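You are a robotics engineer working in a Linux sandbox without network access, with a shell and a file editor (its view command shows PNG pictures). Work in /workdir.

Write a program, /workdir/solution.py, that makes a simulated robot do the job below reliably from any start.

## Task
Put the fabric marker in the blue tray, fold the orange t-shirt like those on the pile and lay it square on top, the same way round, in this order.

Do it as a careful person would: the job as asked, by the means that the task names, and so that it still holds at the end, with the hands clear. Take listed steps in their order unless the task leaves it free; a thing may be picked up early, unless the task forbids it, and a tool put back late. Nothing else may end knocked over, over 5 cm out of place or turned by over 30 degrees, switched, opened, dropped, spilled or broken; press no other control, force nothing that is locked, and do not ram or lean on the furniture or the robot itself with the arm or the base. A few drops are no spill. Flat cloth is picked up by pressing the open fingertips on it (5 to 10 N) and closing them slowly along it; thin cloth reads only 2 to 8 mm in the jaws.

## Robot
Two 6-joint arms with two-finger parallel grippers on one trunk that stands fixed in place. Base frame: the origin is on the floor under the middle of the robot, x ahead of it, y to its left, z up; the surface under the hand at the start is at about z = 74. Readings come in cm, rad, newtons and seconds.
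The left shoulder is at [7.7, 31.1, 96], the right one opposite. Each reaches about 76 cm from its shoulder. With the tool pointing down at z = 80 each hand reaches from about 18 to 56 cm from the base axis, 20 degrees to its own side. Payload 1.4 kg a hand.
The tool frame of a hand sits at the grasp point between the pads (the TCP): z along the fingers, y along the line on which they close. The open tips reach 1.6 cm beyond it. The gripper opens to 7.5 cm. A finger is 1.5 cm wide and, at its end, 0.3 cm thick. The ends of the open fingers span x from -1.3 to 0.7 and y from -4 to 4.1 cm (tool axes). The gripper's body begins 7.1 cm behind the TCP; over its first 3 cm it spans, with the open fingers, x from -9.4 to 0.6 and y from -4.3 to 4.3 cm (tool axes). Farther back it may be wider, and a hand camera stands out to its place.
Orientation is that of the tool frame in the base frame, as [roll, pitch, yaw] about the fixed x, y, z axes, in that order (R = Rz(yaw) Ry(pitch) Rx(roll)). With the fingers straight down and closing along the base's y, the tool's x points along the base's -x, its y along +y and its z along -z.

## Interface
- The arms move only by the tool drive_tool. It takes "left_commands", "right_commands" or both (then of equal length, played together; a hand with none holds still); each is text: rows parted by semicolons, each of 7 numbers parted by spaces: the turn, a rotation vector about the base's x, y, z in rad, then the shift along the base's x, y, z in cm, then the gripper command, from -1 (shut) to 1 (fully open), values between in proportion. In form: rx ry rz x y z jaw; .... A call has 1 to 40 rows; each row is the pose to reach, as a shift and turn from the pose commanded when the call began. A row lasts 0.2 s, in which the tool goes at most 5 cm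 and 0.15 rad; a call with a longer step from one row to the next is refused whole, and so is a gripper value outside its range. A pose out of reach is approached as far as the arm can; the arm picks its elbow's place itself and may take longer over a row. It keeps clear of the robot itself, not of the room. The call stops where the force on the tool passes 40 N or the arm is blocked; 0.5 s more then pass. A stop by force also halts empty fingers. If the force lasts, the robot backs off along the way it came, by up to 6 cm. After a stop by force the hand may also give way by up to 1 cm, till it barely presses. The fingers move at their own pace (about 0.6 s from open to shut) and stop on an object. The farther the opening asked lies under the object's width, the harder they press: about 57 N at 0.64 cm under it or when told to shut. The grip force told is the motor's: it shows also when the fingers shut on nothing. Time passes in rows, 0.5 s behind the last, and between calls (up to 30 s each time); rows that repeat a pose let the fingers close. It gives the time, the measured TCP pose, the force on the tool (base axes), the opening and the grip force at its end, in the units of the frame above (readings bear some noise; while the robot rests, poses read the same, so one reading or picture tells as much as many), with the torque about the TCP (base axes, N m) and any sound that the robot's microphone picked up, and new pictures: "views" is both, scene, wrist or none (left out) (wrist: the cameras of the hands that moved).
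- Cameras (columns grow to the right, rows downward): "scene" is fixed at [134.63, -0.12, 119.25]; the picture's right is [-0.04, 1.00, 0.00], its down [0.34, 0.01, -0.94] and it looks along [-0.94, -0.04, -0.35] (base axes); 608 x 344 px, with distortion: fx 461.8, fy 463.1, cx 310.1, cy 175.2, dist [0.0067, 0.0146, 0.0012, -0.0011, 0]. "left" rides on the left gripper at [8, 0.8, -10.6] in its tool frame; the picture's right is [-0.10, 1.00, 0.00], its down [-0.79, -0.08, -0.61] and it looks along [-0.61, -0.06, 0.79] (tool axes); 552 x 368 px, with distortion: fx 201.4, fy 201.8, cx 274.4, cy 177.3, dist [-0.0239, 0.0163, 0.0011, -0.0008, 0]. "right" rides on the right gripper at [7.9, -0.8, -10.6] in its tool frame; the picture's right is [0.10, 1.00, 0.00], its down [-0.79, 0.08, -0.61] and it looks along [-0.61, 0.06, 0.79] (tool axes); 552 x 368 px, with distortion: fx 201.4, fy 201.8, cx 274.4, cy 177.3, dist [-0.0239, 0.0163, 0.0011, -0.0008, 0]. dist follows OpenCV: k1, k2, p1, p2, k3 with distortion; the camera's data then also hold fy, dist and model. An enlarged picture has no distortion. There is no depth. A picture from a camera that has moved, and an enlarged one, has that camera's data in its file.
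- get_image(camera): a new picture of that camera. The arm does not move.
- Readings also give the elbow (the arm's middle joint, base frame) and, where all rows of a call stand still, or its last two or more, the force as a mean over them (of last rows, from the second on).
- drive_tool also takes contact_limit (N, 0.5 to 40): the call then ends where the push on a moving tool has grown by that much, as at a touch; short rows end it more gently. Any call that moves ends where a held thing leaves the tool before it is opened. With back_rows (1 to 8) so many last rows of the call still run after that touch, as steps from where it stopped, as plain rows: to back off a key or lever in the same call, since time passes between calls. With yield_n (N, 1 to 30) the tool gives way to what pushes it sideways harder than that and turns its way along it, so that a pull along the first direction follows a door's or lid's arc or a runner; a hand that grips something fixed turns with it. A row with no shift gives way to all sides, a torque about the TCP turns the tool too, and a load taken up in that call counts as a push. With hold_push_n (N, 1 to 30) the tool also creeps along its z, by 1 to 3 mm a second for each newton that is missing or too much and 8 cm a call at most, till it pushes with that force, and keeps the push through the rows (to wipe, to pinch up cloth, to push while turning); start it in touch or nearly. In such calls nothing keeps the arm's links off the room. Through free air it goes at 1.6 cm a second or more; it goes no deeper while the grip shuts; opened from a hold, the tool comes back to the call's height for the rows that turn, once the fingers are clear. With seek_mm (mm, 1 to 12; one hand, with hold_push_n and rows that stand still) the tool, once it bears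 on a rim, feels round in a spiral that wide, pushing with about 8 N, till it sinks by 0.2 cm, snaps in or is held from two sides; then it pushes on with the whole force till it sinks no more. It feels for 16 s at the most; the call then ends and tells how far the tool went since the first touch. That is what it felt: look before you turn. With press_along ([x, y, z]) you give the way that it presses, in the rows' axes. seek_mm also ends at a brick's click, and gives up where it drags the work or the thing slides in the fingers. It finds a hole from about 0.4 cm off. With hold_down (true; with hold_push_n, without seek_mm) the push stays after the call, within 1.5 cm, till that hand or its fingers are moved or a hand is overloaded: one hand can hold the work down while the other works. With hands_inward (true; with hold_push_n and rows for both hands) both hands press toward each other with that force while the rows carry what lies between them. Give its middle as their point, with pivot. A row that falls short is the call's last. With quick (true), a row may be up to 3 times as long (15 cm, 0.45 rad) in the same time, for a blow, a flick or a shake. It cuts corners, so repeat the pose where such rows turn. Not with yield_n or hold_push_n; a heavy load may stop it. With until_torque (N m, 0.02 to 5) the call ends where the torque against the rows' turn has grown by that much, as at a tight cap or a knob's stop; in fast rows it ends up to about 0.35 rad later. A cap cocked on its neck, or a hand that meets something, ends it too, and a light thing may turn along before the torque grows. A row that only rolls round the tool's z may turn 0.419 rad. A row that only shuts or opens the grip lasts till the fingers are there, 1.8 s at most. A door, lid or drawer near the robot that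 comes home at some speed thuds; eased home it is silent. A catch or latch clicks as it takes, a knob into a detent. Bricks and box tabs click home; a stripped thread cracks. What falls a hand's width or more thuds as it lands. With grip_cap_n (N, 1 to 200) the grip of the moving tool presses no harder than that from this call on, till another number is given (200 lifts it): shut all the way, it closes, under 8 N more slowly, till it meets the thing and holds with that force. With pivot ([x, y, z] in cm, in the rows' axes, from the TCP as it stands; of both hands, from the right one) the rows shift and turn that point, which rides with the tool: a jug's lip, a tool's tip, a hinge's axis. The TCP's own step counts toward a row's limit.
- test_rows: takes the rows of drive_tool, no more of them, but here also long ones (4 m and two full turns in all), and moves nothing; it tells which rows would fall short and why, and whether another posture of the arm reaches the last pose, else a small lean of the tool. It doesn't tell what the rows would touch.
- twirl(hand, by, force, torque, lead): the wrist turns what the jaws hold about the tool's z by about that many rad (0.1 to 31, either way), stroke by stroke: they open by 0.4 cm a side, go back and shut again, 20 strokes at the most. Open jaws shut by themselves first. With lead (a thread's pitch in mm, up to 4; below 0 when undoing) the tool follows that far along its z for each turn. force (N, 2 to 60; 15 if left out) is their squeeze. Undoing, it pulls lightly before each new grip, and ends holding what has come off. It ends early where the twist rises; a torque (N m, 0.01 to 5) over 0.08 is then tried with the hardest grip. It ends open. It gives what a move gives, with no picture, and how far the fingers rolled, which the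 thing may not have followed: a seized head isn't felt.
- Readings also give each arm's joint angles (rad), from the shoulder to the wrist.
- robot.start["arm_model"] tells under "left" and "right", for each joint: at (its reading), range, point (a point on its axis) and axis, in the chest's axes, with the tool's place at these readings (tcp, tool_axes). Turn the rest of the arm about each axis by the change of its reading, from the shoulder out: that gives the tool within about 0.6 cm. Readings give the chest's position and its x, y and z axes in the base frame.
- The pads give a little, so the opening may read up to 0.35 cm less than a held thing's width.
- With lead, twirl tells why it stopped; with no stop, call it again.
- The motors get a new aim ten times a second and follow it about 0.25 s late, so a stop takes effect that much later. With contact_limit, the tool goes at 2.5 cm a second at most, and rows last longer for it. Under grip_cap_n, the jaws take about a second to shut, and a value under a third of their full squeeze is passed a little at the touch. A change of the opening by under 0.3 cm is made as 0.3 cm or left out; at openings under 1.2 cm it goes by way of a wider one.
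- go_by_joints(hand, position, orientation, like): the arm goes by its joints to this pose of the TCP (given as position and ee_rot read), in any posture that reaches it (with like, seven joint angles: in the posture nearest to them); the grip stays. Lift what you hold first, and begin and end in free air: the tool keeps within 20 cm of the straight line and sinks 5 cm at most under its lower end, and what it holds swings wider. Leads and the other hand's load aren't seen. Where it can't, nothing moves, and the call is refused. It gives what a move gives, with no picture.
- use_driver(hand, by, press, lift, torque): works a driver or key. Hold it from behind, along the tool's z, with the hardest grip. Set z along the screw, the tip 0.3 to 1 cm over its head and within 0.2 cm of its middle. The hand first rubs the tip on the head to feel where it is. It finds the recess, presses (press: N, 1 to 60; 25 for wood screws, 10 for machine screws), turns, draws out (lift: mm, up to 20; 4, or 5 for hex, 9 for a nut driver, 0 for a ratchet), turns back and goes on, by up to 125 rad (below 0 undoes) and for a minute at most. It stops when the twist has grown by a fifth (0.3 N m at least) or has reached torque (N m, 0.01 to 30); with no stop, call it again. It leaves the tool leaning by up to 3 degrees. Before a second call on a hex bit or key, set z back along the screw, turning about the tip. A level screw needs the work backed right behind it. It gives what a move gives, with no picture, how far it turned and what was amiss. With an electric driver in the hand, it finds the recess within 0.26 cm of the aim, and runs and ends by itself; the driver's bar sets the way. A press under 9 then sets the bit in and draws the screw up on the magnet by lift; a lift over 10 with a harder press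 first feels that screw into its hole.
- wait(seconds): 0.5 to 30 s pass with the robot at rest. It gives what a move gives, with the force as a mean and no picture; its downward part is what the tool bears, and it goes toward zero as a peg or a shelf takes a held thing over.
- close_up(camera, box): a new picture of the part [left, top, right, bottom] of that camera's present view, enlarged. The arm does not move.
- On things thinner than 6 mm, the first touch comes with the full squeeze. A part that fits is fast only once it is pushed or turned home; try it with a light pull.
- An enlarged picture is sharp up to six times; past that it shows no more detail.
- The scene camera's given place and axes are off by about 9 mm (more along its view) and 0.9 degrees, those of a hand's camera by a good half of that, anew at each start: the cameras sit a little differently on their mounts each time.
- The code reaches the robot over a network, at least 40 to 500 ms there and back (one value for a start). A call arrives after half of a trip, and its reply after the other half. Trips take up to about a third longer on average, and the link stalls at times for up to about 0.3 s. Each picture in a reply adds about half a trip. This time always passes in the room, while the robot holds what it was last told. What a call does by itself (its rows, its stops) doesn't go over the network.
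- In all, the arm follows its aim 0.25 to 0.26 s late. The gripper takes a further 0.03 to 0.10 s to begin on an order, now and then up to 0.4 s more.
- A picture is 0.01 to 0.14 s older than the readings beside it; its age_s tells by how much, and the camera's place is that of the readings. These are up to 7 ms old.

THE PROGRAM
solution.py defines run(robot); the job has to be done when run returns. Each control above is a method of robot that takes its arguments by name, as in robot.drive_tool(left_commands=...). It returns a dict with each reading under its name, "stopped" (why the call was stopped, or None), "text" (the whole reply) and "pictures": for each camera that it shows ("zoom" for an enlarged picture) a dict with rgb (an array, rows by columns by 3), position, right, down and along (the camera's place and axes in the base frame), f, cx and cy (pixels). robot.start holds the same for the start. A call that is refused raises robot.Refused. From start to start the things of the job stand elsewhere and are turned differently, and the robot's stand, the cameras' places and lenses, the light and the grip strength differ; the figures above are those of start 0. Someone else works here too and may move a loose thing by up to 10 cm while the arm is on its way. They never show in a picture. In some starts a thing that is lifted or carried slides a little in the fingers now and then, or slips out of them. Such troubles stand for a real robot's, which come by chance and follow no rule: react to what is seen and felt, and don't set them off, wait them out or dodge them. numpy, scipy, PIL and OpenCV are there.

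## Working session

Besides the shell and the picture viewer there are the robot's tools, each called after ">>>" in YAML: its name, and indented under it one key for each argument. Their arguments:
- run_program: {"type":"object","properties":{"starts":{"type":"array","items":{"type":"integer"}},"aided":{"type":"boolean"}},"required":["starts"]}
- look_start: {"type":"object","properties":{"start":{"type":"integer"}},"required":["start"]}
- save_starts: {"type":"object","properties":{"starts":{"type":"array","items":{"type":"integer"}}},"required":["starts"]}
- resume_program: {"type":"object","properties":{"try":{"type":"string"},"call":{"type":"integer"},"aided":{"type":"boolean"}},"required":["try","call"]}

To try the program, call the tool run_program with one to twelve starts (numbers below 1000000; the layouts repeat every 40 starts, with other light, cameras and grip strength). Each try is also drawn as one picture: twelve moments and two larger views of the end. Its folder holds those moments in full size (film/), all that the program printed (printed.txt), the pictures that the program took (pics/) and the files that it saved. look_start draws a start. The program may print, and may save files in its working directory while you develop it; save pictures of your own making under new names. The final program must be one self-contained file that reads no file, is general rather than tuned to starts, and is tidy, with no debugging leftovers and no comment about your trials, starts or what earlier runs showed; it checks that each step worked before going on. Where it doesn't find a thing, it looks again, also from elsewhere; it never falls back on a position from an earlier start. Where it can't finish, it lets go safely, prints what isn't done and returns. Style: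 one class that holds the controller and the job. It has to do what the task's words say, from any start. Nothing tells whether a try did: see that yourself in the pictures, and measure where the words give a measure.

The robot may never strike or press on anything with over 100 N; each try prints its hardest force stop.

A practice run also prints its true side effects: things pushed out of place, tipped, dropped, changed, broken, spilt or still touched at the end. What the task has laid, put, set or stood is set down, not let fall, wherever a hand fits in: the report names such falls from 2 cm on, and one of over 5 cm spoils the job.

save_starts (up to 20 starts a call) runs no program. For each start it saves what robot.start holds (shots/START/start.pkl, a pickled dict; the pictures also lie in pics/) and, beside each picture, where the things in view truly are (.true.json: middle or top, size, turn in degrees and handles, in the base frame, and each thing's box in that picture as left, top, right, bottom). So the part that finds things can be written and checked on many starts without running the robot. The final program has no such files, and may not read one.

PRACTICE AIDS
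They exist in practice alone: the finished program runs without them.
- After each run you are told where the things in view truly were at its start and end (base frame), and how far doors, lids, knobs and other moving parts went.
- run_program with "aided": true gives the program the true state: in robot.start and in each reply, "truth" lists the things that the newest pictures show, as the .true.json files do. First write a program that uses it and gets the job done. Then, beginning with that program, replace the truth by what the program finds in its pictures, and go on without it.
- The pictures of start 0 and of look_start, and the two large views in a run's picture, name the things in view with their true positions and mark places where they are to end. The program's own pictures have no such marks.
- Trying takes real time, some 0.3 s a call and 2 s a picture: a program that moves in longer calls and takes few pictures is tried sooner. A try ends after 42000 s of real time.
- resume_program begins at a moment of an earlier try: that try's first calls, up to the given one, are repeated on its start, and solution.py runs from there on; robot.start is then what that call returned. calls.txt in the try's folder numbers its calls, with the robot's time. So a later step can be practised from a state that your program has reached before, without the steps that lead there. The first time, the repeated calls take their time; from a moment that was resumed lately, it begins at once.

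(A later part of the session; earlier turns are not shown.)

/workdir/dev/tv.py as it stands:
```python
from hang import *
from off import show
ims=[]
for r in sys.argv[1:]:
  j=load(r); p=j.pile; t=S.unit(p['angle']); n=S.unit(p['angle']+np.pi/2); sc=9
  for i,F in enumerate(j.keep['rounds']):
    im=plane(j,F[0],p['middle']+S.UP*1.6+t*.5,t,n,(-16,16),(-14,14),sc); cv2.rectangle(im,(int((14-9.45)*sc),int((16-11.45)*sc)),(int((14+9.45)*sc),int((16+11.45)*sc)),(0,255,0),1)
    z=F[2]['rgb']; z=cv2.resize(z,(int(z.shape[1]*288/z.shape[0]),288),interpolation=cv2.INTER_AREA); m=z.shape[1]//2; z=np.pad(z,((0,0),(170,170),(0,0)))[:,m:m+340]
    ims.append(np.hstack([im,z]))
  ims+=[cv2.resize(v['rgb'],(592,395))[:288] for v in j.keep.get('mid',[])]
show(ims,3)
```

```bash
cd /workdir/dev; r=$(ls ../runs | tail -1); grep -E "^(L|R)|STOP" ../runs/$r/out.txt | cut -c1-220; python3 tv.py $r
```

```text
L [8.1 8.3 8.3 8.2 8.3 8.4 8.6 8.7 8.7 8.6 8.7 8.6 8.8 8.7 8.8 8.9 8.9 8.8 8.9 8.9]
R [ 8.2  8.5  8.9  9.3  9.4  9.7 10.1 10.4 10.5 10.5 10.7 11.  11.1 11.2 11.3 11.4 11.5 11.5  9.7  9.8]
L [7.9 8.  8.  7.9 8.  8.2 8.4 8.5 8.4 8.5 8.5 8.6 8.5 8.4 8.6 8.5 8.6 8.5 8.5 8.3]
R [ 8.5  8.5  9.2  9.5  9.6  9.7  9.8 10.2 10.2 10.3 10.4 10.4 10.4 10.4 10.   9.7  9.7  9.3  8.6  8.6]
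L [ 8.6  8.6  8.9  9.1  9.3  9.6 10.  10.2 10.4 10.5 10.9 11.1 11.2 11.4 11.6 11.8 11.7 11.6  9.7  9.4]
R [7.2 8.  8.1 8.1 8.1 8.4 8.5 8.4 8.2 8.3 8.4 8.2 7.8 7.5 7.5 7.1 6.4 6.1 6.2 5.5]
```

View /workdir/pics/a.png

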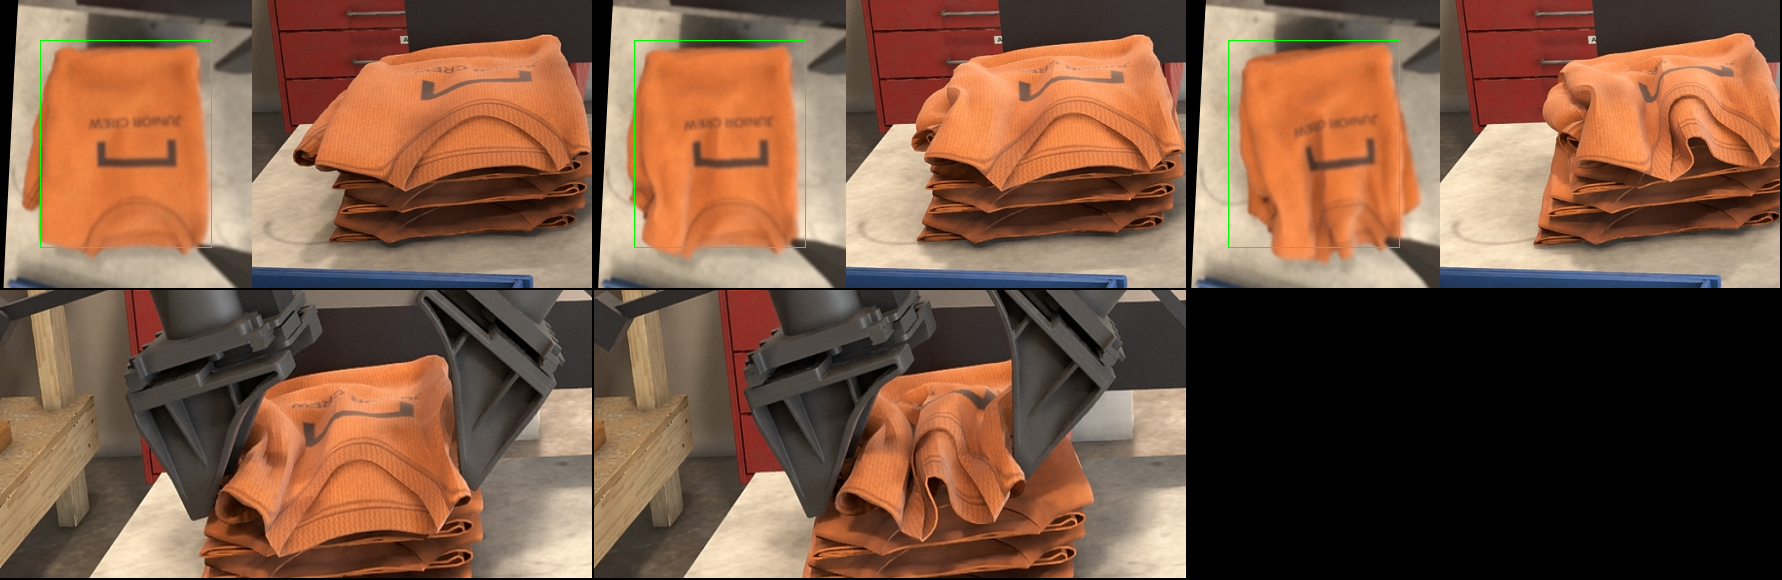

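```bash
cd /workdir; ls; ls src; wc -l src/*.py; ls runs | tail -12; grep -n "^    [A-Z_]* = \|^[A-Z_]* = " src/*.py
```

```text
dev
out.txt
pics
runs
shots
solution.py
src
start0
a_base.py
b_see.py
c_find.py
d_marker.py
e_fold.py
f_run.py
  355 src/a_base.py
  356 src/b_see.py
  237 src/c_find.py
  182 src/d_marker.py
  225 src/e_fold.py
   44 src/f_run.py
 1399 total
029_start103
029_start92
029_start93
029_start94
029_start95
029_start96
029_start97
029_start98
029_start99
032_start98
033_start98
034_start98
src/a_base.py:14:HANDS = ("left", "right")
src/a_base.py:15:SIDE = {"left": 1, "right": -1}
src/a_base.py:16:UP = np.array([0.0, 0.0, 1.0])
src/a_base.py:17:DOWN = np.diag([-1.0, 1.0, -1.0])
src/a_base.py:19:TABLE = 74.0                            # height of the table top
src/a_base.py:20:BENCH = (16.0, 76.0, -54.0, 52.0)       # the part of it in use: x from, to, y from, to
src/a_base.py:21:CELLS = 4.0                             # cells per cm in which things are outlined
src/a_base.py:22:CLOTH = 0.45                            # thickness of a garment lying flat
src/a_base.py:24:PILE_FRINGE = 0.5                       # how far the pile's layers reach beyond the outline of its top
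src/a_base.py:26:TRAY_INSIDE = np.array([17.0, 7.0])
src/a_base.py:28:SHOULDER = {"left": np.array([6.0, 30.0, 96.0]), "right": np.array([6.0, -30.0, 96.0])}
src/a_base.py:30:WRIST_TO_TCP = np.array([4.4, 0.0, 16.63])
src/a_base.py:31:TCP_TO_TIP = 1.6
src/a_base.py:32:WRIST_RANGE = 1.96
src/a_base.py:33:OPEN = 7.5
src/a_base.py:34:STIFFNESS = np.array([8000.0, 8000.0, 8000.0, 1000.0, 1000.0, 1000.0])     # N cm / rad
src/a_base.py:35:FRICTION_LAG = np.radians([0.28, 0.7, 0.7, 0.5, 0.5, 0.35])
src/a_base.py:36:SAG = np.array([0.0, 2.2e-4, 0.0, 6.8e-4, 6.5e-4, 0.0])                   # unread give, rad / cm of lever
src/a_base.py:39:ERROR_SPREAD = np.array([0.008] * 3 + [0.05] * 3 + [0.25] * 3 + [0.006] * 3 + [1.0, 1.0, 0.5] + [0.003] * 2 + [0.1])
src/a_base.py:40:ERROR_MEAN = np.array([0.0] * 16 + [-0.0155, 1.0]) / ERROR_SPREAD
src/a_base.py:41:POSE_NOISE = np.array([0.13] * 3 + [0.005] * 3)
src/b_see.py:312:    SURVEY = [((33, 38, 98, 0.0, 0.15), (31, -27, 100, 1.4, -0.15)),
src/d_marker.py:3:    CARRY_HEIGHT = 4.2
src/e_fold.py:4:    PRESS = 8.5                         # N on the cloth while the fingers close
src/e_fold.py:5:    BEND = 1.3                          # what a fold adds to the width beyond its line
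src/e_fold.py:7:    HEM_DROP = 1.6                      # the hem is held lower by the cloth gathered in its grip
src/e_fold.py:8:    GRIP_INSET = 3.3                    # from the strip's edges to the hands
src/e_fold.py:9:    SMOOTHING = 4.0                     # the last of the way onto the pile, which draws the shirt flat
```

```bash
cd /workdir; cat src/*.py | sed -n 1,420p
```

```text
"""Puts the fabric marker in the blue tray, then folds the t-shirt onto the pile.

Lengths are in cm, angles in rad. A hand's pose is the point between its fingertips and
the tool's axes, both in the frame of a map of the table that is made at the start.
"""
import re
from math import acos, asin, atan2, cos, hypot, pi, sin

import cv2
import numpy as np
from scipy import ndimage
from scipy.spatial.transform import Rotation

HANDS = ("left", "right")
SIDE = {"left": 1, "right": -1}
UP = np.array([0.0, 0.0, 1.0])
DOWN = np.diag([-1.0, 1.0, -1.0])

TABLE = 74.0                            # height of the table top
BENCH = (16.0, 76.0, -54.0, 52.0)       # the part of it in use: x from, to, y from, to
CELLS = 4.0                             # cells per cm in which things are outlined
CLOTH = 0.45                            # thickness of a garment lying flat
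MARKER_LENGTH, MARKER_RADIUS, MARKER_CAP = 13.6, 0.85, 4.7
PILE_FRINGE = 0.5                       # how far the pile's layers reach beyond the outline of its top
TRAY_FLOOR, TRAY_RIM = 0.4, 3.0         # heights over the table
TRAY_INSIDE = np.array([17.0, 7.0])

SHOULDER = {"left": np.array([6.0, 30.0, 96.0]), "right": np.array([6.0, -30.0, 96.0])}
UPPER_ARM, FOREARM, ELBOW_SET, WRIST = 26.4, 25.224, 0.2402, 7.4
WRIST_TO_TCP = np.array([4.4, 0.0, 16.63])
TCP_TO_TIP = 1.6
WRIST_RANGE = 1.96
OPEN = 7.5
STIFFNESS = np.array([8000.0, 8000.0, 8000.0, 1000.0, 1000.0, 1000.0])     # N cm / rad
FRICTION_LAG = np.radians([0.28, 0.7, 0.7, 0.5, 0.5, 0.35])
SAG = np.array([0.0, 2.2e-4, 0.0, 6.8e-4, 6.5e-4, 0.0])                   # unread give, rad / cm of lever

# An arm's errors: joint offsets, the tool's shift and turn, the shoulder's shift and tilt, the share of SAG.
ERROR_SPREAD = np.array([0.008] * 3 + [0.05] * 3 + [0.25] * 3 + [0.006] * 3 + [1.0, 1.0, 0.5] + [0.003] * 2 + [0.1])
ERROR_MEAN = np.array([0.0] * 16 + [-0.0155, 1.0]) / ERROR_SPREAD
POSE_NOISE = np.array([0.13] * 3 + [0.005] * 3)


def turn(vector):
    return cv2.Rodrigues(np.asarray(vector, float))[0]


def turn_vector(matrix):
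    return Rotation.from_matrix(matrix).as_rotvec()


def unit(angle):
    return np.array([cos(angle), sin(angle), 0.0])


def wrap(angle, period=2 * pi):
    return (angle + period / 2) % period - period / 2


def tool(yaw, pitch=0.0):
    """Axes of a hand that points down, faces along yaw and has its fingers pitched forward."""
    return turn(UP * yaw) @ turn([0, -pitch, 0]) @ DOWN


def eased(count):
    """Fractions of a way, one for each row, that start and end gently."""
    t = (np.arange(count) + 0.5) / count
    speed = np.minimum(1, np.minimum(t, 1 - t) / min(0.5, 2.5 / count))
    return np.cumsum(speed) / speed.sum()


def around(point, radius):
    return point[0] - radius, point[0] + radius, point[1] - radius, point[1] + radius


def is_bare(tint):
    return (tint.min(axis=-1) > 0.22) & (tint.max(axis=-1) < 1.4 * tint.min(axis=-1))


def is_orange(tint):
    return (tint[..., 0] > 1.7 * tint[..., 2]) & (tint[..., 0] > tint[..., 1])


def is_blue(tint):
    return tint[..., 2] > 1.7 * tint[..., 0]


class Failed(Exception):
    """A step cannot be finished."""


class ShirtFolder:
    def __init__(self, robot):
        self.robot = robot
        self.last = robot.start
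        self.sift = cv2.SIFT_create(contrastThreshold=0.012, edgeThreshold=8)
        self.map_views = []
        self.scene_pose = self.shirt = self.pile = None
        self.finger_mask, self.table_colour = {}, {}
        self.mount_shift = {hand: np.zeros(3) for hand in HANDS}
        self.arm_error = {hand: ERROR_MEAN for hand in HANDS}
        self.sightings = {hand: [] for hand in HANDS}
        self.commanded, self.goal, self.joints, self.drag, self.trim = {}, {}, {}, {}, {}
        self.not_reached = {}
        for hand in HANDS:
            self.take_over(hand, self.last[hand + "_grip_width"])

    # ---------------------------------------------------------------- kinematics

    @staticmethod
    def inverse(hand, tcp, axes):
        """Joint angles for a pose of the TCP, or None where it is too far."""
        x, y, z = tcp - axes @ WRIST_TO_TCP - SHOULDER[hand]
        heading = atan2(y, x)
        local = turn(-UP * heading) @ axes
        pitch = atan2(local[0, 2], -local[2, 2])
        out, high = hypot(x, y) - 2 - WRIST * sin(pitch), z + WRIST * cos(pitch)
        span = hypot(out, high)
        if not 2 < span < UPPER_ARM + FOREARM:
            return None
        upper = atan2(high, out) + acos((UPPER_ARM ** 2 + span ** 2 - FOREARM ** 2) / (2 * UPPER_ARM * span))
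        fore = atan2(high - UPPER_ARM * sin(upper), out - UPPER_ARM * cos(upper)) - ELBOW_SET
        roll = asin(np.clip(local[1, 2], -1, 1))
        rest = (turn([0, -pitch, 0]) @ turn([roll, 0, 0]) @ DOWN).T @ local
        return np.array([heading, pi / 2 - upper, upper - fore, pi / 2 + fore - pitch, roll,
                         atan2(rest[1, 0], rest[0, 0])])

    @staticmethod
    def forward(hand, q):
        upper = pi / 2 - q[1]
        fore = upper - q[2]
        pitch = pi / 2 + fore - q[3]
        out = 2 + UPPER_ARM * cos(upper) + FOREARM * cos(fore + ELBOW_SET) + WRIST * sin(pitch)
        high = UPPER_ARM * sin(upper) + FOREARM * sin(fore + ELBOW_SET) - WRIST * cos(pitch)
        axes = turn(UP * q[0]) @ turn([0, -pitch, 0]) @ turn([q[4], 0, 0]) @ DOWN @ turn(UP * q[5])
        return SHOULDER[hand] + unit(q[0]) * out + UP * high + axes @ WRIST_TO_TCP, axes

    def jacobian(self, hand, q):
        tcp, axes = self.forward(hand, q)
        columns = []
        for step in np.eye(6) * 1e-4:
            moved, turned = self.forward(hand, q + step)
            spin = turned @ axes.T
            columns.append([*(moved - tcp), spin[2, 1], spin[0, 2], spin[1, 0]])
        return np.array(columns).T / 1e-4

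    def in_reach(self, hand, tip, axes, margin=0.08):
        q = self.inverse(hand, tip - axes[:, 2] * TCP_TO_TIP, axes)
        return q is not None and min(2.05 - q[1], q[2] - 0.4, 3.0 - q[2], 1.53 - abs(q[3]), 1.53 - abs(q[4])) > margin

    @staticmethod
    def leaned(hand, tip, axes, angle):
        """The axes with the fingers leaned away from the shoulder."""
        away = tip - SHOULDER[hand]
        return turn(np.array([away[1], -away[0], 0]) / hypot(*away[:2]) * angle) @ axes

    def lean_needed(self, hand, tip, axes, least=0.0):
        def first(angles):
            return next((a for a in angles if self.in_reach(hand, tip, self.leaned(hand, tip, axes, a))), None)
        rough = first(np.arange(least, 1.6, 0.12))
        if rough is None:
            raise Failed(f"the {hand} hand cannot reach {np.round(tip).tolist()}")
        return rough if rough == least else first(rough - 0.02 * np.arange(5, -1, -1))

    # ---------------------------------------------------------------- where the hands truly are

    def reading(self, hand):
        return (np.array(self.last[hand + "_position"], float),
                Rotation.from_euler("xyz", self.last[hand + "_ee_rot"]).as_matrix())

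    def error_terms(self, hand, q):
        """How each of an arm's errors, as large as its spread, shifts and turns the TCP."""
        tcp, axes = self.forward(hand, q)
        terms = np.zeros((6, len(ERROR_SPREAD)))
        terms[:, :6] = jacobian = self.jacobian(hand, q)
        terms[:3, 6:9] = terms[3:, 9:12] = axes
        terms[:3, 12:15] = np.eye(3)
        x, y, z = tcp - SHOULDER[hand]
        terms[:, 15:17] = [[0, z], [-z, 0], [y, -x], [1, 0], [0, 1], [0, 0]]
        terms[:, 17] = jacobian @ (-jacobian[2] * SAG)
        return terms * ERROR_SPREAD

    def true_pose(self, hand):
        """The fingertips' place and the tool's axes now."""
        tcp, axes = self.reading(hand)
        error = self.error_terms(hand, self.read_joints(hand)) @ self.arm_error[hand]
        axes = turn(error[3:]) @ axes
        return tcp + error[:3] + axes[:, 2] * TCP_TO_TIP, axes

    def read_joints(self, hand):
        q = self.inverse(hand, *self.reading(hand))
        return self.joints[hand] if q is None else q

    def motor_pose(self, hand, tip, axes, least_lean=0.0, error=np.zeros(6)):
        """The joint angles to read for a true pose, the lean and the twist that it takes to be in
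        reach, and the arm's error there."""
        twist = 0.0
        for _ in range(2 if error.any() else 3):
            read_axes = turn(-error[3:]) @ axes @ turn(UP * twist)
            lean = self.lean_needed(hand, tip - error[:3], read_axes, least_lean)
            read_axes = self.leaned(hand, tip - error[:3], read_axes, lean)
            tcp = tip - error[:3] - read_axes[:, 2] * TCP_TO_TIP
            q = self.inverse(hand, tcp, read_axes)
            for _ in range(3):
                excess = q[5] - np.clip(q[5], -WRIST_RANGE, WRIST_RANGE)
                twisted = self.inverse(hand, tcp, read_axes @ turn(UP * -excess)) if excess else None
                if twisted is not None:
                    q, read_axes, twist = twisted, read_axes @ turn(UP * -excess), twist - excess
            error = self.error_terms(hand, q) @ self.arm_error[hand]
            error[:3] += np.cross(error[3:], read_axes[:, 2] * TCP_TO_TIP)
        return q, lean, twist, error

    def reaches(self, hand, tip, axes):
        """Whether the hand can take this pose as it is."""
        try:
            q, lean, _, _ = self.motor_pose(hand, tip, axes)
        except Failed:
            return False
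        return lean == 0 and abs(q[5]) < WRIST_RANGE - 0.05

    def is_clear(self, hand, tip, axes, push):
        """Whether the robot itself is out of the way when the hand pushes down at this pose."""
        q = self.motor_pose(hand, tip, axes)[0]
        row = (*self.forward(hand, self.pushing(hand, q, push)), self.goal[hand][2])
        return "fall short" not in self.robot.test_rows(**{hand + "_commands": self.as_text(hand, [row])})["text"]

    # ---------------------------------------------------------------- motion

    def shortfalls(self):
        """The hands that fell short in the last call, each with the row's number and the distance."""
        found = {hand: re.search(r"\(row (\d+):.*?short by ([\d.]+)", str(value))
                 for key, value in self.last.items() for hand in HANDS if key.startswith(hand) and "reach" in key}
        return {hand: (int(match[1]), float(match[2])) if match else (1, 99.0) for hand, match in found.items()}

    def last_aim(self, hand, rows):
        """The pose that stays commanded when a call has ended with a row that fell short."""
        short = self.shortfalls()
        number = min(row for row, _ in short.values())
        before, row = ([(*self.commanded[hand], 0.0)] + rows)[number - 1:number + 1]
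        missed = short[hand][1] / (np.linalg.norm(row[0] - before[0]) + 1e-3) if hand in short else 0
        return self.between(before, row, [max(1 - missed, 0.1)])[0][:2]

    def take_over(self, hand, width, aim=None):
        """Plan on from where the hand is."""
        self.commanded[hand] = aim or self.reading(hand)
        self.joints[hand] = self.read_joints(hand)
        self.drag[hand], self.trim[hand] = np.zeros(6), np.zeros(3)
        self.goal[hand] = (*self.true_pose(hand), width)

    def motor_path(self, hand, path, push):
        """TCP commands for a path: leaned where it is far, and with the arm's errors, its
        friction and its give under a downward push allowed for."""
        tips, leans, errors = [], [], [np.zeros(6)]
        for (before, _, _), (tip, axes, _) in zip([self.goal[hand]] + path, path):
            self.trim[hand] = self.trim[hand] * np.exp(-np.linalg.norm(tip - before) / 40)
            tips.append(tip + self.trim[hand])
            _, lean, _, error = self.motor_pose(hand, tips[-1], axes, 0.0, errors[-1])
            leans.append(lean)
            errors.append(error)
        index = np.arange(len(path))
        leans = (np.array(leans) - 0.06 * abs(index[:, None] - index)).max(axis=1)
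        pushes = np.interp(np.linspace(0, 1, len(path)), np.linspace(0, 1, np.size(push)), np.ravel(push))
        commands = []
        for tip, (_, axes, width), lean, error, force in zip(tips, path, leans, errors[1:], pushes):
            q = self.motor_pose(hand, tip, axes, lean, error)[0]
            self.drag[hand] = np.clip(self.drag[hand] + (q - self.joints[hand]) / 0.004, -1, 1)
            self.joints[hand] = q
            commands.append((*self.forward(hand, self.pushing(hand, q + FRICTION_LAG * self.drag[hand], force)), width))
        return commands

    def pushing(self, hand, q, force):
        return q - force * self.jacobian(hand, q)[2] / STIFFNESS if force else q

    @staticmethod
    def between(a, b, parts):
        spin = turn_vector(b[1] @ a[1].T)
        return [(a[0] + (b[0] - a[0]) * t, turn(spin * t) @ a[1], a[2] + (b[2] - a[2]) * t) for t in parts]

    def row_size(self, hand, a, b, step, angle, joint_angle):
        """The way between two poses, in rows of at most this step, turn and turn of a joint."""
        size = max(np.linalg.norm(b[0] - a[0]) / step, np.linalg.norm(turn_vector(b[1] @ a[1].T)) / angle)
        joints = [self.inverse(hand, *pose[:2]) for pose in (a, b)] if joint_angle else [None]
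        return size if any(q is None for q in joints) else max(size, abs(joints[1] - joints[0]).max() / joint_angle)

    def subdivided(self, begin, paths, step, angle, joint_angle=None):
        """The hands' paths in step with each other, in rows within these limits. With a limit for
        the joints, they also start and end gently."""
        length = max(len(path) for path in paths.values())
        rows, now = {hand: [] for hand in paths}, dict(begin)
        for i in range(length):
            then = {hand: path[min(i, len(path) - 1)] for hand, path in paths.items()}
            size = max(self.row_size(hand, now[hand], then[hand], step, angle, joint_angle) for hand in paths)
            count = max(1, int(np.ceil(size - 1e-6)))
            parts = list(range(1, count + 1))
            if joint_angle and size > 0.45:
                parts += [0.35] * (i == 0) + [count - 0.45, count - 0.13] * (i == length - 1)
            for hand in paths:
                rows[hand] += self.between(now[hand], then[hand], np.sort(parts) / count)
            now = then
        return rows

    def as_text(self, hand, rows):
        tcp, axes = self.commanded[hand]
        return "; ".join(" ".join(f"{v:.4f}" for v in (*turn_vector(r @ axes.T), *(p - tcp),
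                                                      np.clip(2 * w / OPEN - 1, -1, 1))) for p, r, w in rows)

    def move(self, step, push, **paths):
        """Take the hands through their waypoints (tip, axes, opening); None keeps a value.
        Tells whether they got there."""
        for hand, path in paths.items():
            filled = [self.goal[hand]]
            for point in path:
                filled.append(tuple(old if new is None else new for old, new in zip(filled[-1], point)))
            paths[hand] = [(np.asarray(tip, float), axes, width) for tip, axes, width in filled[1:]]
        paths = self.subdivided(self.goal, paths, step, 0.13)
        commands = {hand: self.motor_path(hand, path, push) for hand, path in paths.items()}
        begin = {hand: (*self.commanded[hand], self.goal[hand][2]) for hand in paths}
        rows = self.subdivided(begin, commands, 4.95, 0.149, 0.22)
        for first in range(0, len(next(iter(rows.values()))), 40):
            part = {hand: all_rows[first:first + 40] for hand, all_rows in rows.items()}
            self.last = self.robot.drive_tool(**{hand + "_commands": self.as_text(hand, part[hand]) for hand in part})
            if self.last["stopped"] or self.shortfalls():
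                gaps = [[row[0] for row in path] - self.true_pose(hand)[0] for hand, path in paths.items()]
                done = int(np.linalg.norm(gaps, axis=2).sum(axis=0).argmin())
                self.not_reached = {hand: path[min(done + 1, len(path) - 1):] for hand, path in paths.items()}
                for hand in paths:
                    aim = None if self.last["stopped"] else self.last_aim(hand, part[hand])
                    self.take_over(hand, paths[hand][done][2], aim)
                return False
            for hand in paths:
                self.commanded[hand] = part[hand][-1][:2]
        for hand in paths:
            self.goal[hand] = paths[hand][-1]
        return True

    def must_move(self, step=4.0, push=0.0, slack=0.0, **paths):
        """As move, but it may end short by the slack. What a stop leaves of the way is tried once
        more, slowly, unless force stopped it."""
        for speed in (step, min(step, 1.5)):
            if self.move(speed, push, **paths):
                return
            paths = self.not_reached
            if all(np.linalg.norm(path[-1][0] - self.goal[hand][0]) < slack for hand, path in paths.items()):
                return
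            if "force" in str(self.last["stopped"]):
                break
        raise Failed(f"an arm did not get through ({self.last['stopped'] or 'it fell short'})")

    def settle(self, *hands):
        """Let the next moves make up for what the soft arms miss of their goals."""
        for hand in hands:
            self.trim[hand] = self.trim[hand] + np.clip(self.goal[hand][0] - self.true_pose(hand)[0], -1.5, 1.5)

    def opening(self, hand):
        return self.last[hand + "_grip_width"]
    # ---------------------------------------------------------------- pictures

    @staticmethod
    def new_view(picture, camera):
        u, _, vt = np.linalg.svd(np.array([picture["right"], picture["down"], picture["along"]], float).T)
        lens = np.array([[picture["f"], 0, picture["cx"]], [0, picture.get("fy", picture["f"]), picture["cy"]],
                         [0, 0, 1]], float)
        return {"camera": camera, "rgb": np.ascontiguousarray(picture["rgb"]), "lens": lens,
                "dist": np.array(picture.get("dist", [0] * 5), float),
                "place": np.array(picture["position"], float), "axes": u @ vt}

    @staticmethod
    def project(view, points):
        """Pixels of points; far outside the picture for those behind or beside the camera."""
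        local = (points - view["place"]) @ view["axes"]
        depth = np.maximum(local[..., 2], 1e-3)
        x, y = np.clip(local[..., 0] / depth, -3, 3), np.clip(local[..., 1] / depth, -3, 3)
        k1, k2, p1, p2, k3 = view["dist"]
        r = x * x + y * y
        gain = 1 + r * (k1 + r * (k2 + r * k3))
        gain = np.where(r < 3.5, gain, 1)
        u = x * gain + 2 * p1 * x * y + p2 * (r + 2 * x * x)
        v = y * gain + 2 * p2 * x * y + p1 * (r + 2 * y * y)
        (fx, _, cx), (_, fy, cy) = view["lens"][:2]
        return np.stack([np.where(local[..., 2] > 0, fx * u + cx, -99), fy * v + cy], -1)

    @staticmethod
    def rays(view, pixels):
        flat = cv2.undistortPoints(np.array(pixels, float).reshape(-1, 1, 2), view["lens"], view["dist"])
        return np.c_[flat.reshape(-1, 2), np.ones(len(flat))]

    @staticmethod
    def grid(box, height, scale):
        """Points of a level rectangle; rows run along x and columns along y."""
        x, y = np.meshgrid(np.arange(box[0], box[1], 1 / scale), np.arange(box[2], box[3], 1 / scale), indexing="ij")
        return np.stack([x, y, np.full_like(x, height)], -1)

    def sample(self, view, points):
        """The view's colours at a grid of points, and which of them it shows."""
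        pixels = self.project(view, points).astype(np.float32)
        free = np.ones(view["rgb"].shape[:2], np.uint8)
        if view["camera"] in self.finger_mask:
            free[self.finger_mask[view["camera"]]] = 0
        free[[0, 1, -2, -1]] = free[:, [0, 1, -2, -1]] = 0
        return (cv2.remap(view["rgb"], pixels, None, cv2.INTER_LINEAR).astype(np.float32),
                cv2.remap(free, pixels, None, cv2.INTER_NEAREST) > 0)

    def find_table_colour(self, views):
        """The colour that the bare table has in a camera; it is the palest thing in its views."""
        samples = (self.sample(view, self.grid(BENCH, TABLE, 1.0)) for view in views)
        colours = np.concatenate([colours[shown] for colours, shown in samples]) + 1
        palest = colours[colours.min(axis=1) >= np.percentile(colours.min(axis=1), 80)]
        self.table_colour[views[0]["camera"]] = np.median(colours[is_bare(colours / np.median(palest, axis=0))], axis=0)

    def find_specks(self, view):
        """Note the marks of the bare table top, described as seen from straight above."""
        scale = 7.0
        colours, shown = self.sample(view, self.grid(BENCH, TABLE, scale))
        level = np.log(cv2.cvtColor(colours, cv2.COLOR_RGB2GRAY) + 8)
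        detail = np.clip(128 + 250 * (level - cv2.blur(cv2.blur(level, (29, 29)), (29, 29))), 0, 255).astype(np.uint8)
        bare = shown & is_bare(cv2.blur(colours, (5, 5)) / self.table_colour[view["camera"]])
        points = self.sift.detect(detail, cv2.erode(bare.astype(np.uint8), np.ones((7, 7))))
        points = list({(round(p.pt[0]), round(p.pt[1]), round(p.size)): p for p in points if p.size > 2.6}.values())
        for point in points:
            point.angle = 0
```

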